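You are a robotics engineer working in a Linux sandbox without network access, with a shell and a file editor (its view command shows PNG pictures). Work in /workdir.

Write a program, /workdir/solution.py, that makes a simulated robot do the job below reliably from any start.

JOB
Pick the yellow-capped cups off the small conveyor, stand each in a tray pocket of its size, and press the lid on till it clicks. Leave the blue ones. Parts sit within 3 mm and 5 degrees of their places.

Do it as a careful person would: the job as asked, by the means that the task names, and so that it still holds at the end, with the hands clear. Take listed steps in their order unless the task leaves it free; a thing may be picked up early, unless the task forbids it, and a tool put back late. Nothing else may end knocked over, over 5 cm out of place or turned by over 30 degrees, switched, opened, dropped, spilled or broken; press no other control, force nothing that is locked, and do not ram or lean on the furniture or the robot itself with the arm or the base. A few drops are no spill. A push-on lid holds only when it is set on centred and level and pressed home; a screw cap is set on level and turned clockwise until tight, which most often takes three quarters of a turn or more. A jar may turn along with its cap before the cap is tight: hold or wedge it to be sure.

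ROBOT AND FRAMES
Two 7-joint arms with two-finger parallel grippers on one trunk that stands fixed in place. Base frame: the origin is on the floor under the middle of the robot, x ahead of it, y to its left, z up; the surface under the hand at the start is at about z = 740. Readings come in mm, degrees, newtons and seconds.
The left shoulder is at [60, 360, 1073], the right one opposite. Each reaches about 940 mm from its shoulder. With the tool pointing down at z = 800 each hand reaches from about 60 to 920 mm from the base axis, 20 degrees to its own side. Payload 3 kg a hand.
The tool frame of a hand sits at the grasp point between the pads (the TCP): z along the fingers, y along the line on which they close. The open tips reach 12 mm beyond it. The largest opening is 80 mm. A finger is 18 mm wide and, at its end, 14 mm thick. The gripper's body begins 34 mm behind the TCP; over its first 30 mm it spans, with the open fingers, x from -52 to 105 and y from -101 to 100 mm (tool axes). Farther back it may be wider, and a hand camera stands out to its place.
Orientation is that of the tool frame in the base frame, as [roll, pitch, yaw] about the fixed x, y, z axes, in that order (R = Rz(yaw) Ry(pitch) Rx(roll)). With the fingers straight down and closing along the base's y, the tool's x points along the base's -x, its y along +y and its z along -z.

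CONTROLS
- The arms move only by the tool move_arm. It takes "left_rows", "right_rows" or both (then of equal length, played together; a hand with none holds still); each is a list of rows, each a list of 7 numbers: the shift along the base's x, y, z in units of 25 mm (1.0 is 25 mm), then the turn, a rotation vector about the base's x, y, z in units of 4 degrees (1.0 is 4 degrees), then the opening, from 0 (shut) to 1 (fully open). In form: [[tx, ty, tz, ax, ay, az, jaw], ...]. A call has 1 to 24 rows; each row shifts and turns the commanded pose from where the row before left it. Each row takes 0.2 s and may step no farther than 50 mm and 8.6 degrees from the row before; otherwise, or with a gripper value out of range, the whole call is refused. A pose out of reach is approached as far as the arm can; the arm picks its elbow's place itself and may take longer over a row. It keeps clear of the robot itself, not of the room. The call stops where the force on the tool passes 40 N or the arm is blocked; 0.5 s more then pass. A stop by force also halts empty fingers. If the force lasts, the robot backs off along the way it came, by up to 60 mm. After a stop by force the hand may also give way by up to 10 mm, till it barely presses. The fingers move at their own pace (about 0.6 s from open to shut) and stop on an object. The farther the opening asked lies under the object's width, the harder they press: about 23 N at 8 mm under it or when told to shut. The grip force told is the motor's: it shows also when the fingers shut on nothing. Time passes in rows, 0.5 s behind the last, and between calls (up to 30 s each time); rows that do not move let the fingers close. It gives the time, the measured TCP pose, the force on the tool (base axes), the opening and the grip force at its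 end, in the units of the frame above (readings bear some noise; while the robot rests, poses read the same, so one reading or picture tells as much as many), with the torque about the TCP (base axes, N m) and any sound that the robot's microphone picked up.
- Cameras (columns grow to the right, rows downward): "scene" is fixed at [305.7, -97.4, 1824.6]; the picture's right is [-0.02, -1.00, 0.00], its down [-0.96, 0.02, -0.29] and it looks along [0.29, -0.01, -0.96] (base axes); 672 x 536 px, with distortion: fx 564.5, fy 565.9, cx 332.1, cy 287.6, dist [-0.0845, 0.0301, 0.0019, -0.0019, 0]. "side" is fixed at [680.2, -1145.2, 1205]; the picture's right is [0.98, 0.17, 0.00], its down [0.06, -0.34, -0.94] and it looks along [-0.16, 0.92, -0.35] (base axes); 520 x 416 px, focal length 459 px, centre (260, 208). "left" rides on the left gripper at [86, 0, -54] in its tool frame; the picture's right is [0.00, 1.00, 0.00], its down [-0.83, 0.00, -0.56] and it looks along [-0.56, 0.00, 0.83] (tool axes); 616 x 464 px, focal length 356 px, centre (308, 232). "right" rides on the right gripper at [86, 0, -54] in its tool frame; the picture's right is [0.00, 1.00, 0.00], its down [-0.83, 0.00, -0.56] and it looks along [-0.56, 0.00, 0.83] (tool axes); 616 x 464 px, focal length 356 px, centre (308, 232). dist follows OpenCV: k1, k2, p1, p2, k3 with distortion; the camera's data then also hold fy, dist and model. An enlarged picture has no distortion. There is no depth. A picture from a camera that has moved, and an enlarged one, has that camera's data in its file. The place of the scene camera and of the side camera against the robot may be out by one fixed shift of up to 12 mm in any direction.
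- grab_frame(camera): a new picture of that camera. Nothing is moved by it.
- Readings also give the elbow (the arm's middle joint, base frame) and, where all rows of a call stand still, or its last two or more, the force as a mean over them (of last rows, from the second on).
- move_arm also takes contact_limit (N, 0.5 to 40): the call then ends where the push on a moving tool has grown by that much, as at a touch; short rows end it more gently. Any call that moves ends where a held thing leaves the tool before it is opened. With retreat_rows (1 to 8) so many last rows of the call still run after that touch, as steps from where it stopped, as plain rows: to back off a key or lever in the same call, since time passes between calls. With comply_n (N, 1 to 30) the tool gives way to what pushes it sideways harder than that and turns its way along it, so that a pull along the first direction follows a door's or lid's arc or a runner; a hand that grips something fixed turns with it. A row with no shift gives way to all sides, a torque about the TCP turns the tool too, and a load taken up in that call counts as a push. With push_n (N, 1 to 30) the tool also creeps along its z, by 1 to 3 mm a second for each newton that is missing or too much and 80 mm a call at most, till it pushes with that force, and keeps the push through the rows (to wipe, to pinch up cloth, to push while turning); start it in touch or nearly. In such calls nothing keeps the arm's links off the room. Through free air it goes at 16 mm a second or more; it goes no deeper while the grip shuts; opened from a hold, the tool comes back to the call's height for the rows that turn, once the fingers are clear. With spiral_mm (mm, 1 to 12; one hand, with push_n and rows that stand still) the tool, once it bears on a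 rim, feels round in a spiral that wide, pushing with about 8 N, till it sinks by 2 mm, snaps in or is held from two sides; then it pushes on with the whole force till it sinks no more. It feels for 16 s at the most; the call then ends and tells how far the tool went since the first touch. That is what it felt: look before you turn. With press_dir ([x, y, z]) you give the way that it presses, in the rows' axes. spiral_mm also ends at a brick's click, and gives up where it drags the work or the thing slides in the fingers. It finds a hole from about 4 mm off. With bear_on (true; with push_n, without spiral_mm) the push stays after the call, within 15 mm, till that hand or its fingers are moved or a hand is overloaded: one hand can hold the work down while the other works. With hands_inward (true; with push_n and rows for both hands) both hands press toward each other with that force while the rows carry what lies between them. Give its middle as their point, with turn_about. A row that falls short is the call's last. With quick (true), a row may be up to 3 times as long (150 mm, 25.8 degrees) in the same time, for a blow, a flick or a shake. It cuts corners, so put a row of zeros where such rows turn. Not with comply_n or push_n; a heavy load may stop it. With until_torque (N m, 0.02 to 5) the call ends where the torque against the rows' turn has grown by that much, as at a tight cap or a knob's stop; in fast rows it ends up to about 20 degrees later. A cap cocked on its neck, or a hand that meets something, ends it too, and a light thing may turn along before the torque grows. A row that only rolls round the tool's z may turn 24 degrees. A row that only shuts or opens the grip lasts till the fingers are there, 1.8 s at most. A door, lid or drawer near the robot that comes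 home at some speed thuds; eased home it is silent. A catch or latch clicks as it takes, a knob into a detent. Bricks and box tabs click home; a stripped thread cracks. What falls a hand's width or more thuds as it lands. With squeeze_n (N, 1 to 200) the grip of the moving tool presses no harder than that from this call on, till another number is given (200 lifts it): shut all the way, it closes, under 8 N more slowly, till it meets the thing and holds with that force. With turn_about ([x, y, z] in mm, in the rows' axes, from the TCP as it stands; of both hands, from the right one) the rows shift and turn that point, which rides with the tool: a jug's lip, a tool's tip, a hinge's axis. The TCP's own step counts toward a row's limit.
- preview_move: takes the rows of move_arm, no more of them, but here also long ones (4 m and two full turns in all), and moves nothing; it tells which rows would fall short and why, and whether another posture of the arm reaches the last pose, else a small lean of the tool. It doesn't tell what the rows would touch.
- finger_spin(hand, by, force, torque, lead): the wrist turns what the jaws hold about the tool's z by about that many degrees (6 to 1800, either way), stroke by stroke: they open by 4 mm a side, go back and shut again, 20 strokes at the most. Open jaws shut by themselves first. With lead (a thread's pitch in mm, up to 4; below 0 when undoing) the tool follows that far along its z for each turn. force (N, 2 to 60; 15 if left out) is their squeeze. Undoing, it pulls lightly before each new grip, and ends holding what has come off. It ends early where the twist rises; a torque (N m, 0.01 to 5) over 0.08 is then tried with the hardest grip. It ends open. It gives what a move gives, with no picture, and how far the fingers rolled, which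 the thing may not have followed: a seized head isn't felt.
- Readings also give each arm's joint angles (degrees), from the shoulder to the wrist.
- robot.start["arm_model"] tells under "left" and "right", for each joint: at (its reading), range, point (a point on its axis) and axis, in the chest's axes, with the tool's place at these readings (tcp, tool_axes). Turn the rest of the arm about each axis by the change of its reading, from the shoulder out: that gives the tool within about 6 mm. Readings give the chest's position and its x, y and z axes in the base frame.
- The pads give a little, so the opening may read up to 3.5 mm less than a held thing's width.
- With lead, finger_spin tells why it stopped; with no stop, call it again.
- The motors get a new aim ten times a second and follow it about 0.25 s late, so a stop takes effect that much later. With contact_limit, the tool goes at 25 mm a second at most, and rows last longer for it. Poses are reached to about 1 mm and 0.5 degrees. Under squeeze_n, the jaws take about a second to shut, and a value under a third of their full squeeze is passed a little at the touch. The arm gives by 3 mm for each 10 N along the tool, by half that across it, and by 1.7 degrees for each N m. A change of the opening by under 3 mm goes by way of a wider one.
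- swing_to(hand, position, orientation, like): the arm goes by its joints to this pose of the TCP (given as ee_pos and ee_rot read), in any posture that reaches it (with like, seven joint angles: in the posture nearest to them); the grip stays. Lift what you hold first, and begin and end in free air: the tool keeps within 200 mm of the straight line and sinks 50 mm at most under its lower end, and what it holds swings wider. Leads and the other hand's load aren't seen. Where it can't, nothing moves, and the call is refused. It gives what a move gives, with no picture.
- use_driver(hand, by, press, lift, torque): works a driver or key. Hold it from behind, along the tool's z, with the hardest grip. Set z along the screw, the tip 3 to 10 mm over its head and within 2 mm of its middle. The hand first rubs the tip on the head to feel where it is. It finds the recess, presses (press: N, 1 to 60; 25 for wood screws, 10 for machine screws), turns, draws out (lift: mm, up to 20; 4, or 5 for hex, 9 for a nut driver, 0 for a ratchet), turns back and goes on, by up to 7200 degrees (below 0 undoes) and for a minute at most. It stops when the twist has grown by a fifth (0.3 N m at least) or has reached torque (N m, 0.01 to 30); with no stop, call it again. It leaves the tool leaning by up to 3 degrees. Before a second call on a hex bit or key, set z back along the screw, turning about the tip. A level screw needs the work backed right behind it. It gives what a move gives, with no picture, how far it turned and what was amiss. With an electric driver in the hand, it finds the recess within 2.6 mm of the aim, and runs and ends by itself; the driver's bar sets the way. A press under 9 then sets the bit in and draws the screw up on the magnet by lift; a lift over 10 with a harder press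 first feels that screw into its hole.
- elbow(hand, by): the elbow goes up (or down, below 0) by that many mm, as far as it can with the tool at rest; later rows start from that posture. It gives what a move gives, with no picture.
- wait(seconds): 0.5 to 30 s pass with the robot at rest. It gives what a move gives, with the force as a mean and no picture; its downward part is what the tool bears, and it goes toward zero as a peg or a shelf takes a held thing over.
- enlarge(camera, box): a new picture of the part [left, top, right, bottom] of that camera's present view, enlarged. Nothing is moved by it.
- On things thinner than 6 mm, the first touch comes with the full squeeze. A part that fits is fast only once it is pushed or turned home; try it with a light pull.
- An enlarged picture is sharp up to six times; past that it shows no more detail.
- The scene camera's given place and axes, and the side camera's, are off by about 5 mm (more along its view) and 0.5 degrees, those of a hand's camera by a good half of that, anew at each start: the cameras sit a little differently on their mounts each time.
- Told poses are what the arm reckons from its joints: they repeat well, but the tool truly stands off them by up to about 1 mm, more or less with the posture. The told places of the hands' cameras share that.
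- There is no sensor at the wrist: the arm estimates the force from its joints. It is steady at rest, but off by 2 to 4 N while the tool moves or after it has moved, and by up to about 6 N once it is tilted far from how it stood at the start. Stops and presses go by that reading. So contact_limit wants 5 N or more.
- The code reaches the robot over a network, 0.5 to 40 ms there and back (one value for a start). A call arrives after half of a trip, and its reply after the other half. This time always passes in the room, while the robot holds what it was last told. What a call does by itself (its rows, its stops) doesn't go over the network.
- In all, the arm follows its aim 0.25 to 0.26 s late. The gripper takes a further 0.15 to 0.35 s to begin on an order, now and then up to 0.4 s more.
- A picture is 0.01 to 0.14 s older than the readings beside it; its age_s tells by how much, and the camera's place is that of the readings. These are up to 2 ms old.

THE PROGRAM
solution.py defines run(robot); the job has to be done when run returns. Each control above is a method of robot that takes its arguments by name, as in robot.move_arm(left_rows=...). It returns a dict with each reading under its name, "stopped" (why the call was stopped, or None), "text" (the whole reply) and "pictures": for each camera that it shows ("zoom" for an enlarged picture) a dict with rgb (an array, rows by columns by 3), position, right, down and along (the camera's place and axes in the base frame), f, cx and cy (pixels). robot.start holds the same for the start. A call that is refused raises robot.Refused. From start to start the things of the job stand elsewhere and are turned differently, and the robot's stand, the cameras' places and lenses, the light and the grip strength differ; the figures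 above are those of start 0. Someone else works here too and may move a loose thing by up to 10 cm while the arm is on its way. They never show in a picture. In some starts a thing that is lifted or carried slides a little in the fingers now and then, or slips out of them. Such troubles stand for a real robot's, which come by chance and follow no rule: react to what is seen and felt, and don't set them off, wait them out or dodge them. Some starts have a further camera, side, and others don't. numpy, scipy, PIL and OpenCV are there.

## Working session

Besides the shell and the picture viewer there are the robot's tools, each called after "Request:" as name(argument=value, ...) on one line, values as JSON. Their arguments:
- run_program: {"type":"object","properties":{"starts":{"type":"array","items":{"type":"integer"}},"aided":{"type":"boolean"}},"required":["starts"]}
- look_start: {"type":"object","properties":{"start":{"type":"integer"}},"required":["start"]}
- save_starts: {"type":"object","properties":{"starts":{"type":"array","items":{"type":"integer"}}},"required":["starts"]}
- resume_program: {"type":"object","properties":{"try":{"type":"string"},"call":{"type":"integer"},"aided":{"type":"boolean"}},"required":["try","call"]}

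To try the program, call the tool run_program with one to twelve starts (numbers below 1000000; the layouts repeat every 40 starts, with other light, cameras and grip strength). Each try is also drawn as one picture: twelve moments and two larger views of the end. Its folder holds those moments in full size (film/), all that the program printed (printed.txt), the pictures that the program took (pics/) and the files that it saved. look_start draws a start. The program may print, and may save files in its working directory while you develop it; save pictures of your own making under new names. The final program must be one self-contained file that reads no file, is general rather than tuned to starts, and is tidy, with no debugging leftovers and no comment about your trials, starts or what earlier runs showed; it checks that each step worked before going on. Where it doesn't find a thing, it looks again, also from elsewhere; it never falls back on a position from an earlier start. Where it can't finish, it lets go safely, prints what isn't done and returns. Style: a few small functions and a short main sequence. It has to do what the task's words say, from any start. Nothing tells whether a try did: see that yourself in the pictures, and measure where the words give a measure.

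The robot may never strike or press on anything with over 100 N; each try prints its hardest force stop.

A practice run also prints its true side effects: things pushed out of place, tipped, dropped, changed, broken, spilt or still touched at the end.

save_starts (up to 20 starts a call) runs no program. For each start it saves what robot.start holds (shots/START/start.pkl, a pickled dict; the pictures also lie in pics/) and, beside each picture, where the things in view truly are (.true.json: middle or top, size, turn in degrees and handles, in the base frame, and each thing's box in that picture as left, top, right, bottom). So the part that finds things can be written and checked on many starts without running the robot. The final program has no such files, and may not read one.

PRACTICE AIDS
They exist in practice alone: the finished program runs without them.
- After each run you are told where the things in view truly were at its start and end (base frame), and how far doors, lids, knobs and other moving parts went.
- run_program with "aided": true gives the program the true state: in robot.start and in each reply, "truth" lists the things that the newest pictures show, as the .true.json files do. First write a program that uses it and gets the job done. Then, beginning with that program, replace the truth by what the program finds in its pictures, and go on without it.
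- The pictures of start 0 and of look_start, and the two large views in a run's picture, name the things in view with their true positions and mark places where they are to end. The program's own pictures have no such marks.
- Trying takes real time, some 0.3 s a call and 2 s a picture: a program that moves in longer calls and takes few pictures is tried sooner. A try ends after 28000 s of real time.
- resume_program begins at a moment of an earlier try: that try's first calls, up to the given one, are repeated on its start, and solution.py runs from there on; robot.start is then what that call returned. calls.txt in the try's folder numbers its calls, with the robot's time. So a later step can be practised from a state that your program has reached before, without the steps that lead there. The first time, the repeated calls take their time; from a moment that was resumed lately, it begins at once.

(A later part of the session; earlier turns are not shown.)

```bash
cd /workdir; ls; ls w runs; cat w/sol.py
```

```text
pics
runs
shots
solution.py
start0
w
runs:
003_start19
004_start0
005_start0
006_start0
007_start0
008_start1
009_start0
009_start19
009_start2
009_start3
009_start4
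009_start5
010_start0
011_start19
011_start6
011_start7
011_start8

w:
a.txt
b.txt
build.sh
cal0.py
data.py
draw.py
edit.py
ev.py
head.py
m1.png
m2.png
mont.py
p1.py
pics.py
probe.py
rect.py
showlog.py
sol.py
sol_v1.py
t.py
t2.py
wrap.py
"""Packs the yellow-capped cups from the conveyor into the tray and presses the lid on.

Lengths are in mm and angles in degrees. All places come from the hand cameras;
the constants describe only the shapes of the parts and of the gripper.
"""
from dataclasses import dataclass, field
from itertools import product
from typing import NamedTuple

import cv2
import numpy as np
from numpy.linalg import norm
from scipy import ndimage
from scipy.optimize import least_squares
from scipy.spatial.transform import Rotation

AHEAD, LEFT, UP = np.eye(3)
TABLE = 740.0
POCKET_FLOOR, TRAY_TOP, BELT, RAIL = TABLE + 10, TABLE + 18, TABLE + 62, TABLE + 65
TRAVEL, LID_TRAVEL = TABLE + 160, TABLE + 210

# A cup's size is its skirt's diameter. Its outline is given as (height, radius) in sizes.
SIZES = (44, 36, 28)
CAP = ((0.31, 0.365), (0.34, 0.395), (0.77, 0.395), (0.80, 0.375), (0.84, 0.20))
CUP = ((0.0, 0.50), (0.80, 0.40), (1.0, 0.22), (1.2, 0.14))
CAP_MIDDLE, LYING_TILT = 0.55, 97

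# Parts of the fixtures: x, y, half length in x and y, rounding, height over the table, brightness.
POCKETS = [(x, y, size) for y, size in ((88, 44), (26, 36), (-32, 36), (-88, 28)) for x in (34, -26)]
LABELS = np.array([(-58, y, TRAY_TOP - TABLE) for y in (88.2, 26, -32, -88)])
TRAY = ([(0, 0, 74, 132, 0, 7, -0.8), (0, 0, 68, 126, 0, 18, -0.8)]  # flange, body
        + [(x * i, y * j, a, b, 0, 7, 0.8) for x, y, a, b in ((82, 124, 7, 23), (66, 140, 23, 7))  # brackets
           for i in (-1, 1) for j in (-1, 1)]
        + [(x, y, 0, 0, size / 2, 10, 0) for x, y, size in POCKETS]
        + [(x, y, 3, 6, 0, 18, 0.8) for x, y, _ in LABELS])
CONVEYOR = [(0, 0, 65, 400, 0, 65, 1), (0, 0, 50, 400, 0, 62, 0),  # frame, belt
            (0, 379, 65, 6, 0, 96, 0), (57, 349, 8, 16, 0, 86, 0),  # end stop, sensor
            (82, -363, 18, 29, 0, 62, 0), (132, -363, 33, 25, 0, 62, 0)]  # gearbox, motor
LEAFLET = [(280 + step, 0, 200, 230, 0, 14 + 1.4 * step, 1) for step in range(30, 190, 10)]
LID = [(0, 0, 129, 71, 0, 64, 0), (0, 0, 35, 9, 0, 86, 0)]
HANDLE, HANDLE_ROUNDING, HANDLE_HEIGHT, LID_SEAT = np.array([35, 9, 11.3]), 3.5, 74.7, 6

# How far the hand can lean over a flat surface; a positive lean brings the camera down.
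LEAN_RANGE = (-55, 30)
CAMERA, CAMERA_AXIS = np.array([86, 0, -54]), np.array([-0.56, 0, 0.83])


class Setback(Exception):
    """A step did not work."""


# ---------------------------------------------------------------- geometry

def unit(vectors):
    return vectors / (norm(vectors, axis=-1, keepdims=True) + 1e-12)


def turn(vector):
    return Rotation.from_rotvec(vector, degrees=True).as_matrix()


def turn_vector(axes):
    return Rotation.from_matrix(axes).as_rotvec(degrees=True)


def bearing(vector):
    return np.degrees(np.arctan2(vector[1], vector[0]))


def wrap(angle):
    return (angle + 180) % 360 - 180


def grid(*ticks):
    return np.stack(np.meshgrid(*ticks, indexing="ij"), axis=-1).squeeze()


def hand_axes(yaw, lean=0):
    return turn(UP * yaw) @ turn(LEFT * (180 - lean))


def cone(axis, spread, count):
    """Evenly spread directions within an angle of the axis."""
    k = np.arange(count)
    z = 1 - (1 - np.cos(np.radians(spread))) * k / count
    ring = np.sqrt(1 - z * z) * np.exp(2.39996j * k)
    return Rotation.align_vectors([axis], [UP])[0].apply(np.c_[ring.real, ring.imag, z])


class Pose(NamedTuple):
    position: np.ndarray
    axes: np.ndarray = np.eye(3)

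    def place(self, local):
        return self.position + np.asarray(local) @ self.axes.T

    def local(self, points):
        return (points - self.position) @ self.axes

    def shifted(self, shift):
        return Pose(self.position + shift, self.axes)

    def raised_to(self, height):
        return self.shifted(UP * max(height - self.position[2], 0))

    @property
    def yaw(self):
        return bearing(self.axes[:, 0])


class Block(NamedTuple):
    """A solid that reaches down from a rounded rectangle."""
    top: Pose
    half: tuple
    rounding: float

    def offsets(self, points):
        """How far the points are beside it, and how far above its top."""
        local = self.top.local(points)
        return norm(np.maximum(abs(local[..., :2]) - self.half, 0), axis=-1) - self.rounding, local[..., 2]

    def gap(self, points):
        return np.maximum(*self.offsets(points))


def blocks(pose, parts):
    return [Block(Pose(pose.place([x, y, height]), pose.axes), half, rounding)
            for x, y, *half, rounding, height, _ in parts]


def rest_height(tilt):
    """Height of the cap's middle over the lowest point of a tilted cup of size 1."""
    return max((CAP_MIDDLE - h) * np.cos(np.radians(tilt)) + r * np.sin(np.radians(tilt)) for h, r in CUP)


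@dataclass(eq=False)
class Cup:
    colour: str
    size: int
    middle: np.ndarray
    axis: np.ndarray
    seen_in: "View"
    tried: list = field(default_factory=list)  # the closing direction of each attempt to grip it

    @property
    def tilt(self):
        return np.degrees(np.arccos(self.axis[2]))

    def at(self, height):
        return self.middle + (height - CAP_MIDDLE) * self.size * self.axis


class Hold(NamedTuple):
    """How a cup sits in the hand: the cap's middle in the tool frame, and the hand's lean against it."""
    size: int
    middle: np.ndarray
    lean: float


# ---------------------------------------------------------------- seeing

def colour_mask(rgb, colour):
    """The yellow or blue patches of a picture, at twice its size, cut out at half of their contrast."""
    r, g, b = cv2.split(cv2.GaussianBlur(cv2.resize(rgb, None, fx=2, fy=2), (0, 0), 1.2))
    tint = np.minimum(r, g) - b - abs(r - g) / 2 if colour == "yellow" else b - r - np.maximum(g - b, 0)
    core = cv2.morphologyEx(np.uint8(tint > 0.42 * np.maximum(g, b) + 15), cv2.MORPH_OPEN, np.ones((3, 3)))
    near, wide = np.ones((11, 11)), np.ones((81, 81))
    return cv2.dilate(core, near) & (tint > cv2.dilate(tint, near) / 2) & (tint > cv2.dilate(tint, wide) / 4)


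class View:
    """A hand camera's picture, with the camera's place corrected by its mounting error."""

    def __init__(self, picture, opening, mount):
        self.rgb = picture["rgb"].astype(np.float32)
        self.white = np.log(cv2.GaussianBlur(self.rgb, (0, 0), 0.8).min(axis=2) + 15)
        self.f, self.centre = picture["f"], np.array([picture["cx"], picture["cy"]]) - 0.5
        self.told = Pose(picture["position"], np.column_stack([picture[k] for k in ("right", "down", "along")]))
        self.opening, self.masks = opening, {colour: colour_mask(self.rgb, colour) for colour in ("yellow", "blue")}
        self.remount(mount)

    def remount(self, mount):
        self.eye, self.axes = self.told.place(mount[:3]), self.told.axes @ turn(mount[3:])
        return self

    def pixels(self, points):
        local = (points - self.eye) @ self.axes
        return self.centre + self.f * local[..., :2] / np.maximum(local[..., 2:], 1)

    def rays(self, pixels):
        return unit((pixels - self.centre) / self.f @ self.axes[:, :2].T + self.axes[:, 2])

    def sample(self, image, points):
        return ndimage.map_coordinates(image, np.moveaxis(self.pixels(points), -1, 0)[::-1], order=1, mode="nearest")

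    def shows(self, pixels):
        """Which pixels lie in the picture and clear of the fingers."""
        x, y = np.moveaxis((pixels - self.centre) / self.f, -1, 0)
        inside = np.all((pixels > 2) & (pixels < np.array(self.rgb.shape[1::-1]) - 3), axis=-1)
        return inside & ~((y > 0.24) & (abs(x) > self.opening / 210 - 0.06))

    def outlines(self, colour):
        found, _ = cv2.findContours(self.masks[colour], cv2.RETR_EXTERNAL, cv2.CHAIN_APPROX_NONE)
        return [contour[:, 0] / 2 - 0.25 for contour in found if cv2.contourArea(contour) > 300]

    def tangent_planes(self, outline):
        """Outward normals of up to 60 planes through the eye that touch an outline where it is not hidden."""
        rays = self.rays(outline)
        middle = unit(rays.mean(axis=0))
        ways = turn(np.outer(range(0, 360, 6), middle)) @ unit(np.cross(self.axes[:, 1], middle))
        spread = rays @ ways.T / (rays @ middle)[:, None] + 0.4 / self.f
        return unit(ways - np.outer(spread.max(axis=0), middle))[self.shows(outline[spread.argmax(axis=0)])]

    def lacks(self, point, radius, outlines):
        """Whether a place is in view with none of the outlines near it."""
        pixel, reach = self.pixels(point), radius * self.f / max((point - self.eye) @ self.axes[:, 2], 1)
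        return self.shows(pixel) and all(norm(outline - pixel, axis=1).min() > reach for outline in outlines)


def find_fixture(views, parts, name):
    """Matches a fixture's pattern of light and dark against the views, merged into a plan of the table."""
    step, middle = 3, np.array([600, 0, TABLE + parts[0][5]])
    ticks = np.arange(-900, 901, step)
    points = middle + grid(ticks, ticks, 0)
    weights = [view.shows(view.pixels(points)) * unit(view.eye - points)[..., 2] ** 6 + 1e-9 for view in views]
    shades = [np.where(w > 1e-9, v.sample(v.white, points), np.median(v.white)) for v, w in zip(views, weights)]
    plan = np.average(shades, axis=0, weights=weights).astype(np.float32)
    patch = grid(*[step * np.arange(-(half // step) - 8, half // step + 9) for half in parts[0][2:4]], 0)
    pattern = np.zeros(patch.shape[:2], np.float32)
    for block, part in zip(blocks(Pose(0 * UP), parts), parts):
        pattern[block.gap(patch) <= 0] = part[-1]

    def match(yaw):
        spin = cv2.getRotationMatrix2D((len(ticks) // 2,) * 2, -yaw, 1)
        likeness, overlap = (cv2.matchTemplate(cv2.warpAffine(plan, spin, plan.shape), pattern, method)
                             for method in (cv2.TM_CCOEFF_NORMED, cv2.TM_CCOEFF))
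        row, column = np.unravel_index(np.argmax(overlap * (likeness > 0.7 * likeness.max())), overlap.shape)
        return likeness[row, column], yaw, np.array([ticks[row], ticks[column], -parts[0][5]]) - patch[0, 0]

    _, yaw, _ = max(map(match, range(0, 360, 3)))
    score, yaw, place = max(map(match, yaw + np.linspace(-2, 2, 17)))
    if score < 0.3:
        raise Setback(f"the {name} was not found")
    return Pose(middle + turn(UP * yaw) @ place, turn(UP * yaw))


def find_labels(view, tray):
    """Pixels of the four size labels of a tray that lies near the given pose."""
    def window(length, width):
        return grid(np.arange(-length, length + 0.1, 0.5), np.arange(-width, width + 0.1, 0.5), 0) @ tray.axes.T

    shifts, labels = window(20, 20), tray.place(LABELS)[:, None, None]
    shade = view.sample(view.white, labels + shifts)
    spots = ndimage.gaussian_filter(shade, (0, 4, 7)) - ndimage.gaussian_filter(shade, (0, 10, 18))
    spots = np.sort(spots, axis=0)[1]  # one label may be hidden
    points = labels + shifts.reshape(-1, 3)[spots.argmax()] + window(6, 11)
    if spots.max() < 0.15 or not view.shows(view.pixels(points)).all():
        raise Setback("the tray is not where it was seen")
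    shade = view.sample(view.rgb.mean(axis=2), points)
    shade -= np.percentile(shade, 30, axis=(1, 2), keepdims=True)
    ink = np.maximum(shade / shade.max(axis=(1, 2), keepdims=True) - 0.2, 0)[..., None]
    return view.pixels((points * ink).sum(axis=(1, 2)) / ink.sum(axis=(1, 2)))


def fit_tray(views, tray, mount, slack):
    """The tray's pose and the camera's mounting error, which may change by about slack mm, from the labels."""
    seen = [find_labels(view, tray) for view in views]

    def unpack(x):
        return Pose(tray.position + [x[0], x[1], 0], turn(UP * x[2]) @ tray.axes), mount + slack * x[3:]

    def misses(x):
        pose, trial = unpack(x)
        errors = [view.remount(trial).pixels(pose.place(LABELS)) - pixels for view, pixels in zip(views, seen)]
        return np.r_[np.ravel(errors), 0.4 * x[3:6], 4 * x[6:]]

    rough = least_squares(misses, np.zeros(9), loss="soft_l1").x
    return unpack(least_squares(misses, rough, loss="cauchy").x)


def cap_cover(rays, feet, axes):
    """For each cup of size 1 and each ray from the origin: how much of the cap the ray sees, from 0 to 1."""
    slope, toward, base = axes @ rays.T, feet @ rays.T, (feet * axes).sum(axis=1, keepdims=True)
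    nearest = slope * (toward - slope * base) / (1.000001 - slope ** 2) - base

    def cover(low, high, radius):
        height = nearest.clip(low, high)
        far = (height + base) / slope
        off_axis = np.sqrt(abs(far * (far - 2 * toward) + (feet ** 2).sum(axis=1, keepdims=True) - height ** 2))
        return np.clip(0.5 + (radius - off_axis) / 0.04, 0, 1)

    hidden = np.where(slope < 0, np.maximum(cover(0.84, 0.98, 0.225), cover(0.98, 1.2, 0.14)), cover(0, 0.04, 0.5))
    return cover(0.33, 0.79, 0.4) * (1 - hidden)


def fit_cup(view, outline, colour):
    """Axis, and cap's middle seen from the eye, of the cup of size 1 whose cap has this outline; and its misfit."""
    def contrast(light, dark):
        return view.sample(view.white, view.eye + 36 * light) - view.sample(view.white, view.eye + 36 * dark)

    planes, ticks = view.tangent_planes(outline), np.linspace(-0.1, 1.1, 24)
    rays = view.rays(outline.min(axis=0) + np.ptp(outline, axis=0) * grid(ticks, ticks).reshape(-1, 2))
    painted = view.sample(cv2.resize(np.float32(view.masks[colour]), None, fx=0.5, fy=0.5), view.eye + 36 * rays)
    axis, weight = UP, np.ones(len(planes))
    for spread, count, gap in ((115, 600, 0.05), (12, 120, 0.025), (3, 50, 0.015), (1, 20, 0.015)):
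        axes = cone(axis, spread, count)
        along = axes @ planes.T
        reach = np.max([h * along + r * np.sqrt(1 - along ** 2) for h, r in CAP], axis=0)
        feet = -(reach * weight) @ np.linalg.pinv(planes * weight[:, None]).T
        miss = feet @ planes.T + reach
        misfit = abs(cap_cover(rays, feet, axes) - painted).sum(axis=1) / painted.sum()
        radial = unit(planes - along[..., None] * axes[:, None])
        rim, tip = feet[:, None] + 0.5 * radial, (feet + 1.2 * axes)[:, None]
        skirt = contrast(rim - gap * planes, rim + gap * planes) * ((rim * planes).sum(axis=2) > gap)
        bore = contrast(tip + (0.065 + gap) * radial, tip + (0.065 - gap) * radial).clip(-1, 1)
        bore *= (unit(tip) * axes[:, None]).sum(axis=2) < -0.3
        best = np.argmax((skirt / (abs(skirt) + 0.2) + 0.3 * bore).mean(axis=1) - 4 * misfit)
        axis, weight = axes[best], 1 / np.hypot(1, miss[best] / 0.008)
    return axis, feet[best] + CAP_MIDDLE * axis, misfit[best]


def fit_handle(planes, choices):
    """Among the choices, the axes of the lid's handle that touches the planes; its middle from the eye; its misfit."""
< truncated lines 373-663 >
...rs, the body, the camera and the wrist, in the tool frame."""
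    y, across = opening / 2, range(0, 103, 17)
    parts = [((-9, 0, 9), (y, y + 7, y + 14.5), (12, -9)), ((-9, 0, 9), (y + 20,), (-17,)),
             ((-9, 0, 9), (y + 26,), (-26,)), ((-19, -6, 6, 19), across, (-35,)), ((-27, 27), across, (-55, -100)),
             ((-52, -40), (0, 15), (-48, -85)), ((76, 93, 111), (0, 15), (-53, -87)),
             ((-45, 45), (0, 30), (-100, -135)), ((-122, 0, 122), (0, 60), (-170, -245))]
    points = np.array([point for part in parts for point in product(*part)])
    return np.vstack([points, points * [1, -1, 1]])


def rank(arm, poses, opening, obstacles, leeway=3):
    """The poses that are within reach and touch nothing, as (cost, pose), the roomiest and easiest first.

    A pose is raised by up to the leeway where the hand would graze something.
    """
    poses = [pose for pose in poses if arm.strain(pose) < np.inf]
    if not poses:
        return []
    shape = gripper_points(opening)
    points = np.array([pose.place(shape) for pose in poses])
    beside, above = np.stack([block.offsets(points) for block in obstacles if block.gap(points[:, 0]).min() < 220], axis=1)
    lifts = np.where(beside < 1.5, 1.5 - above, 0).max(axis=(0, 2), initial=0)
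    gaps = np.maximum(beside, above + lifts[:, None]).min(axis=2)
    costs = 0.3 * (np.maximum(10 - gaps, 0) ** 2).sum(axis=0) + 4 * lifts
    costs += [arm.strain(pose) + norm(turn_vector(pose.axes.T @ arm.pose.axes)) / 30 for pose in poses]
    return [(costs[k], poses[k].shifted(lifts[k] * UP)) for k in np.argsort(costs) if lifts[k] <= leeway]


def jaw_for(size):
    return 0.8 * size + 11


def grasps(arm, cup, lean, obstacles):
    """Ranked poses that close across the cap, leaning against the cup's axis, and unlike the last ones tried."""
    point = cup.at(max(0.62, (20 if cup.tilt > 45 else 21.5 + min(abs(lean) / 8, 3)) / cup.size))
    upright = turn(UP * bearing(cup.axis)) @ turn(LEFT * cup.tilt)
    poses = [Pose(point, upright @ hand_axes(yaw, lean)) for yaw in range(0, 360, 10)]
    ranked = rank(arm, poses, jaw_for(cup.size), obstacles, leeway=7 if cup.tilt > 45 else 4)
    return sorted(((cost + 100 * sum(abs(pose.axes[:, 1] @ way) > 0.93 for way in cup.tried), pose)
                   for cost, pose in ranked), key=lambda choice: choice[0])


def releases(arm, hold, places, lean, obstacles):
    """Ranked poses with the given lean that bring the held cup down on one of the places."""
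    height = hold.size * rest_height(abs(hold.lean - lean))
    turns = [hand_axes(yaw, lean) for yaw in range(0, 360, 15)]
    poses = [Pose(place + height * UP - axes @ hold.middle, axes) for place in places for axes in turns]
    return rank(arm, poses, jaw_for(hold.size), obstacles)


def into_pocket(cell, arm, hold, without=None):
    """Ranked poses that stand the held cup in a free pocket of its size."""
    free = [place for place, size in cell.pockets()
            if size == hold.size and all(block.gap(place) > size / 2 for block in cell.clutter(without))]
    return releases(arm, hold, free, hold.lean, cell.obstacles(without))


def onto_table(cell, arm, hold, without=None):
    """Ranked poses that leave the held cup in the open: upright if the hand can lean far enough, else lying."""
    lean, obstacles = np.clip(hold.lean, *LEAN_RANGE), cell.obstacles(without)
    if abs(hold.lean - lean) > 25:
        lean = hold.lean - np.sign(hold.lean) * LYING_TILT
    spots = cell.tray.place([(-160, -120, 0), (-160, 0, 0), (-160, 120, 0), (-80, -240, 0), (-80, 240, 0)])
    free = [spot for spot in spots if all(block.gap(spot) > 55 for block in obstacles[1:])]
    return [(cost + 150 + 3 * abs(hold.lean - lean), pose) for cost, pose in releases(arm, hold, free, lean, obstacles)]


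def first_reached(arm, ranked):
    return next((pose for _, pose in ranked[:8] if arm.reaches(pose)), None)


def plan_grasp(cell, cup):
    """Chooses the arm and the grasp with which the cup can be both taken and put down; returns the grasp and hold."""
    obstacles, plans = cell.obstacles(without=cup), []
    for lean, arm in product(sorted(range(-110, 111, 5), key=abs), cell.arms):
        if plans and abs(lean) > abs(plans[0][-1].lean) + 25:
            break
        if takes := grasps(arm, cup, lean, obstacles):
            hold = Hold(cup.size, takes[0][1].local(cup.middle), lean)
            if puts := into_pocket(cell, arm, hold, cup) or onto_table(cell, arm, hold, cup):
                plans.append((takes[0][0] + puts[0][0] + abs(lean) + 12 * (arm is not cell.arm), arm, takes, puts, hold))
    for _, arm, takes, puts, hold in sorted(plans, key=lambda plan: plan[0]):
        if arm is not cell.arm:
            cell.use(arm)
            cell.inspect_tray()
        grasp = first_reached(arm, takes)
        if grasp and first_reached(arm, puts):
            return grasp, hold._replace(middle=grasp.local(cup.middle) * [1, 0, 1])
    raise Setback("there is no room to grip a cup")


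# ---------------------------------------------------------------- the job

def survey(cell):
    """Finds the tray, calibrates both hand cameras on its labels, and finds the conveyor, the cups and the lid."""
    cell.arms[0].park()
    views = {arm: [cell.use(arm).look_at(np.array([x, y * arm.side, TABLE]), 520, 0)
                   for x, y in ((580, 250), (750, 430), (750, 100))] for arm in cell.arms[::-1]}
    cell.tray = find_fixture(sum(views.values(), []), TRAY, "tray")
    for arm in cell.arms:
        labels = cell.tray.place(LABELS.mean(axis=0))
        yaw, _ = cell.use(arm).twist(Pose(labels))
        around = [arm.look_at(labels, distance, yaw + twist * arm.side)
                  for twist, distance in ((110, 240), (40, 380), (-10, 240), (-110, 240))]
        cell.tray, arm.mount = fit_tray(around, cell.tray, arm.mount, slack=3)
    views = [view.remount(arm.mount) for arm in cell.arms for view in views[arm]]
    cell.conveyor = find_fixture(views, CONVEYOR, "conveyor")
    if cell.conveyor.local(cell.tray.position)[0] > 0:
        cell.conveyor = Pose(cell.conveyor.position, turn(180 * UP) @ cell.conveyor.axes)
    for view in views:
        cell.update(view)
    cell.search(cell.conveyor.position)
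    cell.lid_rest = cell.lid


def grip(arm, grasp, width, load):
    """Lowers the open fingers round a thing, shuts them, checks the width and lifts it clear of its place."""
    across, opening = grasp.axes[:, 1], arm.jaw
    back = 30 * unit(UP - across[2] * across)
    arm.travel(grasp.shifted(back).raised_to(TRAVEL))
    touched = arm.feel(grasp.shifted(back), grasp) and norm(arm.pose.position - grasp.position) > 3
    if not touched:
        arm.set_jaw(0)
    if touched or not -4 < arm.opening - width < 2.5:
        arm.set_jaw(opening)
        arm.move(arm.pose.shifted(back))
        raise Setback("the hand met something on the way down" if touched else "the grip missed")
    arm.load = load
    arm.move(grasp.shifted(back))


def put_down(cell):
    """Sets what the hand holds on a free part of the table, or else on what is under it, and lets go."""
    arm = cell.arm
    goal = arm.load if isinstance(arm.load, Pose) else first_reached(arm, onto_table(cell, arm, arm.load))
    if goal:
        height = LID_TRAVEL if goal is arm.load else TRAVEL
        arm.travel(goal.raised_to(height), height)
    arm.feel(goal.shifted(-2 * UP) if goal else arm.pose.shifted((TABLE - arm.pose.position[2]) * UP))
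    arm.let_go()
    cell.look_at(np.r_[arm.pose.position[:2], TABLE + 30], 300, cell.conveyor.yaw)


def look_closely(cell, cup, grasp):
    """The cup as it is now, seen from over the grasp or else from one of three sides."""
    arm = cell.arm
    for side in (None, 0, 80, -80) if cup.tilt < 30 else (0, 80, -80):
        if side is None:
            arm.travel(grasp.raised_to(TRAVEL))
        view = arm.look() if side is None else arm.look_at(cup.middle, 190, cell.conveyor.yaw + side)
        cell.update(view)
        near = [other for other in cell.loose_cups() if other.tried is cup.tried]
        if not near:
            break
        if near[0].seen_in is view:
            return near[0]
    cell.cups = [other for other in cell.cups if other not in near]
    raise Setback("a cup is not as it was seen before")


def pick_cup(cell, cup):
    """Goes over a cup, measures it again with the hand that is to take it, and picks it up."""
    closing = np.zeros(3)
    try:
        grasp, hold = plan_grasp(cell, cup)
        for _ in range(3):
            arm, cup = cell.arm, look_closely(cell, cup, grasp)
            grasp, hold = plan_grasp(cell, cup)
            if cell.arm is arm:
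                break
        closing, cell.arm.jaw = grasp.axes[:, 1], jaw_for(cup.size)
        grip(cell.arm, grasp, 0.8 * cup.size, hold)
    finally:
        cup.tried.append(closing)
    cell.cups = [other for other in cell.cups if other.tried is not cup.tried]


def seat_cup(cell):
    """Lowers the held cup into a pocket of its size and lets go; returns False if it does not reach the floor."""
    arm = cell.arm
    goal = first_reached(arm, into_pocket(cell, arm, arm.load))
    if not goal:
        return False
    floor = min((place for place, _ in cell.pockets()), key=lambda place: norm(place - goal.place(arm.load.middle)))
    arm.travel(goal.shifted(65 * UP))
    if arm.feel(goal.shifted(24 * UP)) or arm.opening < 0.6 * arm.load.size:
        return False
    view = arm.look()
    hold = arm.load = measure_hold(view, arm.pose, arm.load)
    ranked = releases(arm, hold, [floor], hold.lean, cell.obstacles())
    goal = next((pose for _, pose in ranked if pose.axes[:, 1] @ goal.axes[:, 1] > 0.99), None)
    if not goal:
        return False
    arm.feel(goal.shifted(14 * UP), goal.shifted(-3 * UP))
    if 2.5 < arm.pose.position[2] - goal.position[2] < 12:
        arm.stay(4, push_n=8, spiral_mm=5, press_dir=[0, 0, -1])
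    if arm.pose.position[2] - goal.position[2] > 3:
        return False
    arm.let_go()
    cell.cups.append(Cup("yellow", hold.size, floor + CAP_MIDDLE * hold.size * UP, UP, view))
    return True


def pack_cup(cell):
    """Packs the next cup, from large to small. Fallen ones are stood up first, while there is room round them."""
    if not cell.loose_cups():
        raise Setback("a yellow-capped cup is missing")
    pick_cup(cell, min(cell.loose_cups(), key=lambda cup: (
        len(cup.tried) // 2, cup.tilt < 45, -cup.size, norm(cup.middle - cell.arm.shoulder))))
    if not seat_cup(cell):
        put_down(cell)
    cell.inspect_tray()


def on_handle(arm, lid):
    """The hand's pose on the handle of a lid with this pose, the way round that suits the wrist."""
    poses = [Pose(lid.place((HANDLE_HEIGHT + 3.5) * UP), lid.axes @ hand_axes(yaw)) for yaw in (0, 180)]
    return min(poses, key=lambda pose: abs(arm.twist(pose)[1]))


def pick_lid(cell):
    """Measures the lid again from close by and picks it up by its handle."""
    if not cell.lid:
        raise Setback("the lid is missing")
    lid, cell.lid = cell.lid, None
    arm = cell.arm
    for side in (0, 70, -70):
        if not cell.lid:
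            cell.update(arm.look_at(lid.place(HANDLE_HEIGHT * UP), 190, sum(arm.twist(on_handle(arm, lid))) + side))
    if not cell.lid or norm(cell.lid.position - lid.position) > 40:
        raise Setback("the lid is not where it was seen before")
    arm.jaw, arm.clicked = 40, False
    grip(arm, on_handle(arm, cell.lid), 2 * HANDLE[1], on_handle(arm, cell.lid_rest or cell.lid))


def handle_offset(arm):
    """How far the middle of the held lid's handle lies from the middle of the grip, along the handle."""
    view, hand = arm.look(), arm.pose
    for outline in view.outlines("blue"):
        planes = view.tangent_planes(outline)
        if len(planes) > 15:
            _, sight, misfit = fit_handle(planes, hand.axes[None])
            along, across, down = hand.local(view.eye + sight)
            if misfit < 0.5 and abs(across) < 4 and abs(down) < 20:
                return along
    raise Setback("the lid does not hang straight in the hand")


def close_tray(cell):
    """Sets the lid on the full tray, presses until it clicks, and looks at it from above."""
    arm = cell.arm
    pick_lid(cell)
    goal = on_handle(arm, Pose(cell.tray.place(LID_SEAT * UP), cell.tray.axes @ turn(90 * UP)))
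    cell.lid = None
    arm.travel(goal.shifted(75 * UP), LID_TRAVEL)
    goal = goal.shifted(-handle_offset(arm) * goal.axes[:, 0])
    arm.feel(goal.shifted(60 * UP), goal.shifted(-3 * UP))
    for force in (22, 30):
        if not arm.clicked and arm.pose.position[2] - goal.position[2] < 16:
            arm.stay(10, push_n=force, **({"spiral_mm": 5} if force > 22 else {}))
    if not arm.clicked:
        raise Setback("the lid did not click")
    arm.let_go()
    cell.update(arm.look_at(goal.position, 190, cell.tray.yaw))


def next_step(cell):
    """Does the next piece of the job that what has been seen calls for."""
    if cell.missing() and not cell.lid_covers_tray():
        return pack_cup(cell)
    places = [pose.position for pose in (cell.lid, cell.lid_rest, cell.tray) if pose]
    arm = min(cell.arms, key=lambda arm: max(norm(place - arm.shoulder) for place in places))
    if cell.lid_covers_tray():
        cell.use(arm)
        pick_lid(cell)
        cell.lid = None
        put_down(cell)
        cell.inspect_tray()
    elif arm is not cell.arm:
        cell.use(arm)
        cell.inspect_tray()
    else:
        close_tray(cell)


def recover(cell):
    """Sets down whatever the hand still holds, and looks for what has moved or fallen."""
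    place = cell.arm.pose.position
    cell.arm.stay(5)
    if cell.arm.load:
        put_down(cell)
    cell.look_at(np.r_[place[:2], TABLE + 30], 300, cell.conveyor.yaw)
    if not cell.lid_covers_tray():
        cell.inspect_tray()
    cell.search(place)


def work(cell):
    """Takes step after step until the lid has clicked, and takes stock again after each one that fails."""
    setbacks, step = [], next_step
    for _ in range(70):
        if cell.arm.clicked and not cell.missing() and not cell.arm.load:
            return
        try:
            step(cell)
            step = next_step
        except Setback as setback:
            setbacks.append(str(setback))
            if len(setbacks) > 20 or sum("missing" in reason for reason in setbacks) > 2:
                raise
            print(f"Looking again: {setback}.")
            step = recover
    raise Setback("too many steps were needed")


def run(robot):
    cell = Cell(robot)
    try:
        survey(cell)
        work(cell)
        print("Done: the cups are packed and the lid has clicked.")
    except (Setback, robot.Refused) as reason:
        print(f"Not done: {reason}. {cell.missing()} pockets are empty and the lid is not on.")
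    if cell.arm.load:
        put_down(cell)
    cell.arm.park()
```

```bash
cd /workdir; tail -30 runs/011_start7/log.txt; echo ------; cat runs/011_start6/log.txt | cut -c1-250; cat w/wrap.py; cat w/build.sh
```

```text
  #45 t74 r 2 {'contact_limit': 8} [539.4, -31.9, 800.9] [-179.9, -0.2, -29.8] F [-0.2, 0.4, 1.7] op 34.1  
  #46 PIC 15 seat_cup
MEASURE_HOLD 44 change [-0.2  0.  -0.6] lean 0.0->-0.5 [true large ye d=[0.2 0.2 0.6] tilt 0 yaw -53.0] (0.4s)
  #47 t76 r 2 {'contact_limit': 8} [540.3, -32.3, 777.0] [179.7, -0.4, -29.9] F [-1.2, 1.7, 3.3] op 34.1 stopped in row 2 (right hand): the force on the tool changed by as much as was asked; the  
  #48 t78 r 1  [540.3, -32.3, 777.0] [179.7, -0.4, -29.8] F [-1.4, 1.7, 3.1] op 45.1  
  #49 t79 r 4  [540.0, -33.3, 899.7] [179.8, -0.4, -29.9] F [-0.4, 0.8, 0.9] op 45.1  
  #50 t83 r 19  [521.2, -119.4, 911.2] [180.0, 0.0, 179.8] F [0.0, 0.5, 1.6] op 80.0  
  #51 PIC 16 inspect_tray
FIT_TRAY [ 565.6 -119.4  740. ] 0.06  (0.0s)
Traceback (most recent call last):
  File "solution.py", line 1011, in run
    try: _run(_Robot(robot))
         ~~~~^^^^^^^^^^^^^^^
  File "solution.py", line 933, in run
    work(cell)
    ~~~~^^^^^^
  File "solution.py", line 918, in work
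    step(cell)
    ~~~~^^^^^^
  File "solution.py", line 883, in next_step
    return pack_cup(cell)
  File "solution.py", line 825, in pack_cup
    cell.inspect_tray()
    ~~~~~~~~~~~~~~~~~^^
  File "solution.py", line 595, in inspect_tray
    return self.update(view, of_tray=True)
           ~~~~~~~~~~~^^^^^^^^^^^^^^^^^^^^
TypeError: _upd2() got an unexpected keyword argument 'of_tray'

END t 83.4 calls 51 pics 17
------
  #1 t4 l 11  [331.0, 619.9, 1033.6] [180.0, 0.0, -180.0] F [0.7, 0.1, -1.4] op 79.9  
  #2 t5 r 5  [375.5, -249.7, 1116.8] [179.9, 0.2, 179.9] F [0.8, -0.3, -0.5] op 79.9  
  #3 PIC 0 survey
  #4 t8 r 7  [544.1, -429.9, 1118.4] [-180.0, 0.0, -180.0] F [0.4, -2.8, -1.0] op 79.9  
  #5 PIC 1 survey
  #6 t11 r 9  [545.5, -100.0, 1117.8] [-180.0, 0.0, 179.9] F [1.0, -0.9, -0.5] op 79.9  
  #7 PIC 2 survey
  #8 t15 r 15  [329.3, -620.9, 1032.5] [-180.0, -0.2, -179.9] F [0.7, -1.8, -0.6] op 79.9  
  #9 t17 l 10  [374.7, 250.2, 1117.0] [179.7, 0.0, -180.0] F [0.7, 1.4, -0.8] op 79.9  
  #10 PIC 3 survey
  #11 t20 l 7  [544.4, 429.5, 1118.6] [180.0, 0.0, 179.9] F [0.2, 0.5, -1.3] op 79.9  
  #12 PIC 4 survey
  #13 t24 l 9  [544.6, 100.9, 1117.2] [-179.6, -0.1, 180.0] F [0.6, 1.2, 0.3] op 79.9  
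  #14 PIC 5 survey
FIND_FIXTURE [  594.4 -1078.8   740. ] -48.00 (3.4s)
  #15 t31 l 15  [292.9, -364.3, 902.7] [179.6, 0.3, 174.5] F [-0.3, 1.4, -2.3] op 79.9  
  #16 PIC 6 survey
  #17 t33 l 9  [319.7, -354.4, 1020.2] [-179.7, -0.1, 104.5] F [-0.1, 1.3, -2.0] op 79.9  
  #18 PIC 7 survey
  #19 t35 l 7  [332.4, -349.5, 902.9] [-180.0, -0.3, 54.5] F [0.1, 0.8, -0.3] op 79.9  
  #20 PIC 8 survey
  #21 t38 l 13  [323.9, -353.3, 902.9] [-179.9, 0.2, -45.5] F [0.6, 1.8, -1.1] op 79.9  
  #22 PIC 9 survey
Not done: the tray is not where it was seen. 8 pockets are empty and the lid is not on.
  #23 t45 l 24  [328.2, 452.9, 1011.0] [179.7, 0.0, 141.4] F [-0.7, 0.9, -0.2] op 79.9  
  #24 t46 l 5  [330.1, 620.9, 1033.2] [179.7, 0.0, -179.5] F [-0.5, 0.5, 0.3] op 79.9  
END t 46.4 calls 24 pics 10


# ======== development logging ========
import pickle as _pk, time as _tm, traceback as _tb
np.set_printoptions(precision=1, suppress=True, linewidth=200)
import builtins as _bi
_OUT = []
def print(*a): _OUT.append(' '.join(map(str, a)))
_LOG = []; _S = dict(truth={}, n=0, t=0)
def _truth(r):
    T = r.get('truth')
    if not T: return
    old = _S.get('last', []); _S['last'] = T; c = _S.get('cell')
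    if not c or c.arm.name + '_ee_pos' not in r: return
    a = c.arm; hand = Pose(np.array(r[a.name + '_ee_pos']), Rotation.from_euler('xyz', r[a.name + '_ee_rot'], degrees=True).as_matrix())
    held = None
    if a.load:
        held = min(T, key=lambda t: norm(t['centre'] - hand.position) + 100 * (('lid' in t['name']) != isinstance(a.load, Pose))); loc = hand.local(np.array(held['centre']))
        if _S.get('loc') is not None and norm(loc - _S['loc']) > 3: print('EVENT slide', held['name'], loc - _S['loc'], 'tilt', held['tilt'], 't', r['time'])
        _S['loc'] = loc
    else: _S['loc'] = None
    if [t['name'] for t in T] == [t['name'] for t in old]:
        for t, o in zip(T, old):
            if t is not held and norm(np.subtract(t['centre'], o['centre'])) > 6: print('EVENT moved', t['name'], o['centre'], t['centre'], 'tilt', t['tilt'], 't', r['time'])
class _Robot:
    def __init__(s, r): s._r = r; s.start = r.start; s.Refused = r.Refused; _truth(r.start)
    def __getattr__(s, name):
        f = getattr(s._r, name)
        def call(**k):
            r = f(**k); _S['n'] += 1; _truth(r)
            if name == 'move_arm':
                n = 'left' if 'left_rows' in k else 'right'; _S['t'] = r['time']
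                print(f"  #{_S['n']} t{r['time']:.0f}", n[0], len(k[n + '_rows']), {a: b for a, b in k.items() if 'rows' not in a} or '', r[n + '_ee_pos'], r[n + '_ee_rot'], 'F', r[n + '_wrist_force'], 'op', r[n + '_opening'], (r['stopped'] or '')[:90], r.get('heard') or '')
            elif name == 'preview_move' and 'would fall short' in r['text']: print('  PREVIEW short', r['text'][:300].replace('\n', ' '))
            return r
        return call
def _near(p, word=''):
    T = [t for t in _S.get('last', []) if word in t['name']]
    if not T: return ''
    t = min(T, key=lambda t: norm(np.array(t['centre']) - p))
    return f"[true {t['name'][:8]} d={p - np.array(t['centre'])} tilt {t.get('tilt')} yaw {t['yaw']}]"
def _cup(c): return f"{c.colour[0]}{c.size}({c.middle[0]:.0f},{c.middle[1]:.0f},{c.middle[2]:.0f})" + (f"/{c.tilt:.0f}" if c.tilt else '')
_look = Arm.look
def _look2(s):
    v = _look(s); v.index = len(_LOG)
    _LOG.append(dict(n=_S['n'], arm=s.name, opening=s.opening, pose=tuple(s.pose), told=tuple(v.told), f=v.f, centre=v.centre, truth=_S.get('last'), tag=[f.name for f in _tb.extract_stack()[:-1] if not f.name.startswith(('_', '<', 'look_at'))][-1]))
    print(f"  #{_S['n']} PIC {v.index} {_LOG[-1]['tag']}")
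    return v
Arm.look = _look2
_upd = Station.update
def _upd2(s, v):
    _upd(s, v)
    print('   seen', ' '.join(_cup(c) + ('*' if s.is_packed(c) else '') for c in s.cups if c.seen_in is v), '| loose', len(s.loose_cups()), 'missing', s.missing(), f'lid {s.lid.position} {s.lid.yaw:.1f}' if s.lid else '')
Station.update = _upd2
def _trace(name, show):
    f = globals()[name]
    def _g(*a, **k):
        t = _tm.process_time(); r = f(*a, **k); print(name.upper(), show(r, *a), f'({_tm.process_time() - t:.1f}s)'); return r
    globals()[name] = _g
_trace('find_fixture', lambda r, *a: f"{r.position} {r.yaw:.2f}")
_trace('fit_tray', lambda r, *a: f"{r[0].position} {r[0].yaw:.2f} " + (str(np.round(r[1], 2).tolist()) if len(a[0]) > 1 else ''))
_trace('plan_grasp', lambda r, cell, c: f"{_cup(c)} {cell.arm.name} yaw {sum(cell.arm.twist(r[0])):.0f} lean {r[1].lean} {_near(c.at(.6), 'cup')}")
def _mh(r, v, hand, h):
    _LOG[v.index]['hold'] = tuple(h)
    return f"{h.size} change {r.middle - h.middle} lean {h.lean:.1f}->{r.lean:.1f} {_near(hand.place(r.middle) + .05 * h.size * UP, 'cup')}"
_trace('measure_hold', _mh)
_init = Cell.__init__
def _init2(s, r): _init(s, r); _S['cell'] = s
Cell.__init__ = _init2
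_run = run
def run(robot):
    try: _run(_Robot(robot))
    except Exception: print(_tb.format_exc())
    c = _S['cell']
    _pk.dump(dict(log=_LOG, mounts={a.name: a.mount for a in c.arms}, tray=c.tray and tuple(c.tray), conveyor=c.conveyor and tuple(c.conveyor)), open('log.pkl', 'wb'))
    print('END t', _S['t'], 'calls', _S['n'], 'pics', len(_LOG))
    open('log.txt', 'w').write('\n'.join(_OUT) + '\n')
    _bi.print('\n'.join([l[:130] for l in _OUT if l.startswith(('Look', 'Not', 'Done', 'END', 'Trace', 'EVENT'))][-9:]))
#!/bin/bash
cd /workdir; cat w/sol.py w/wrap.py $1 > solution.py; python3 -c "import solution"
```

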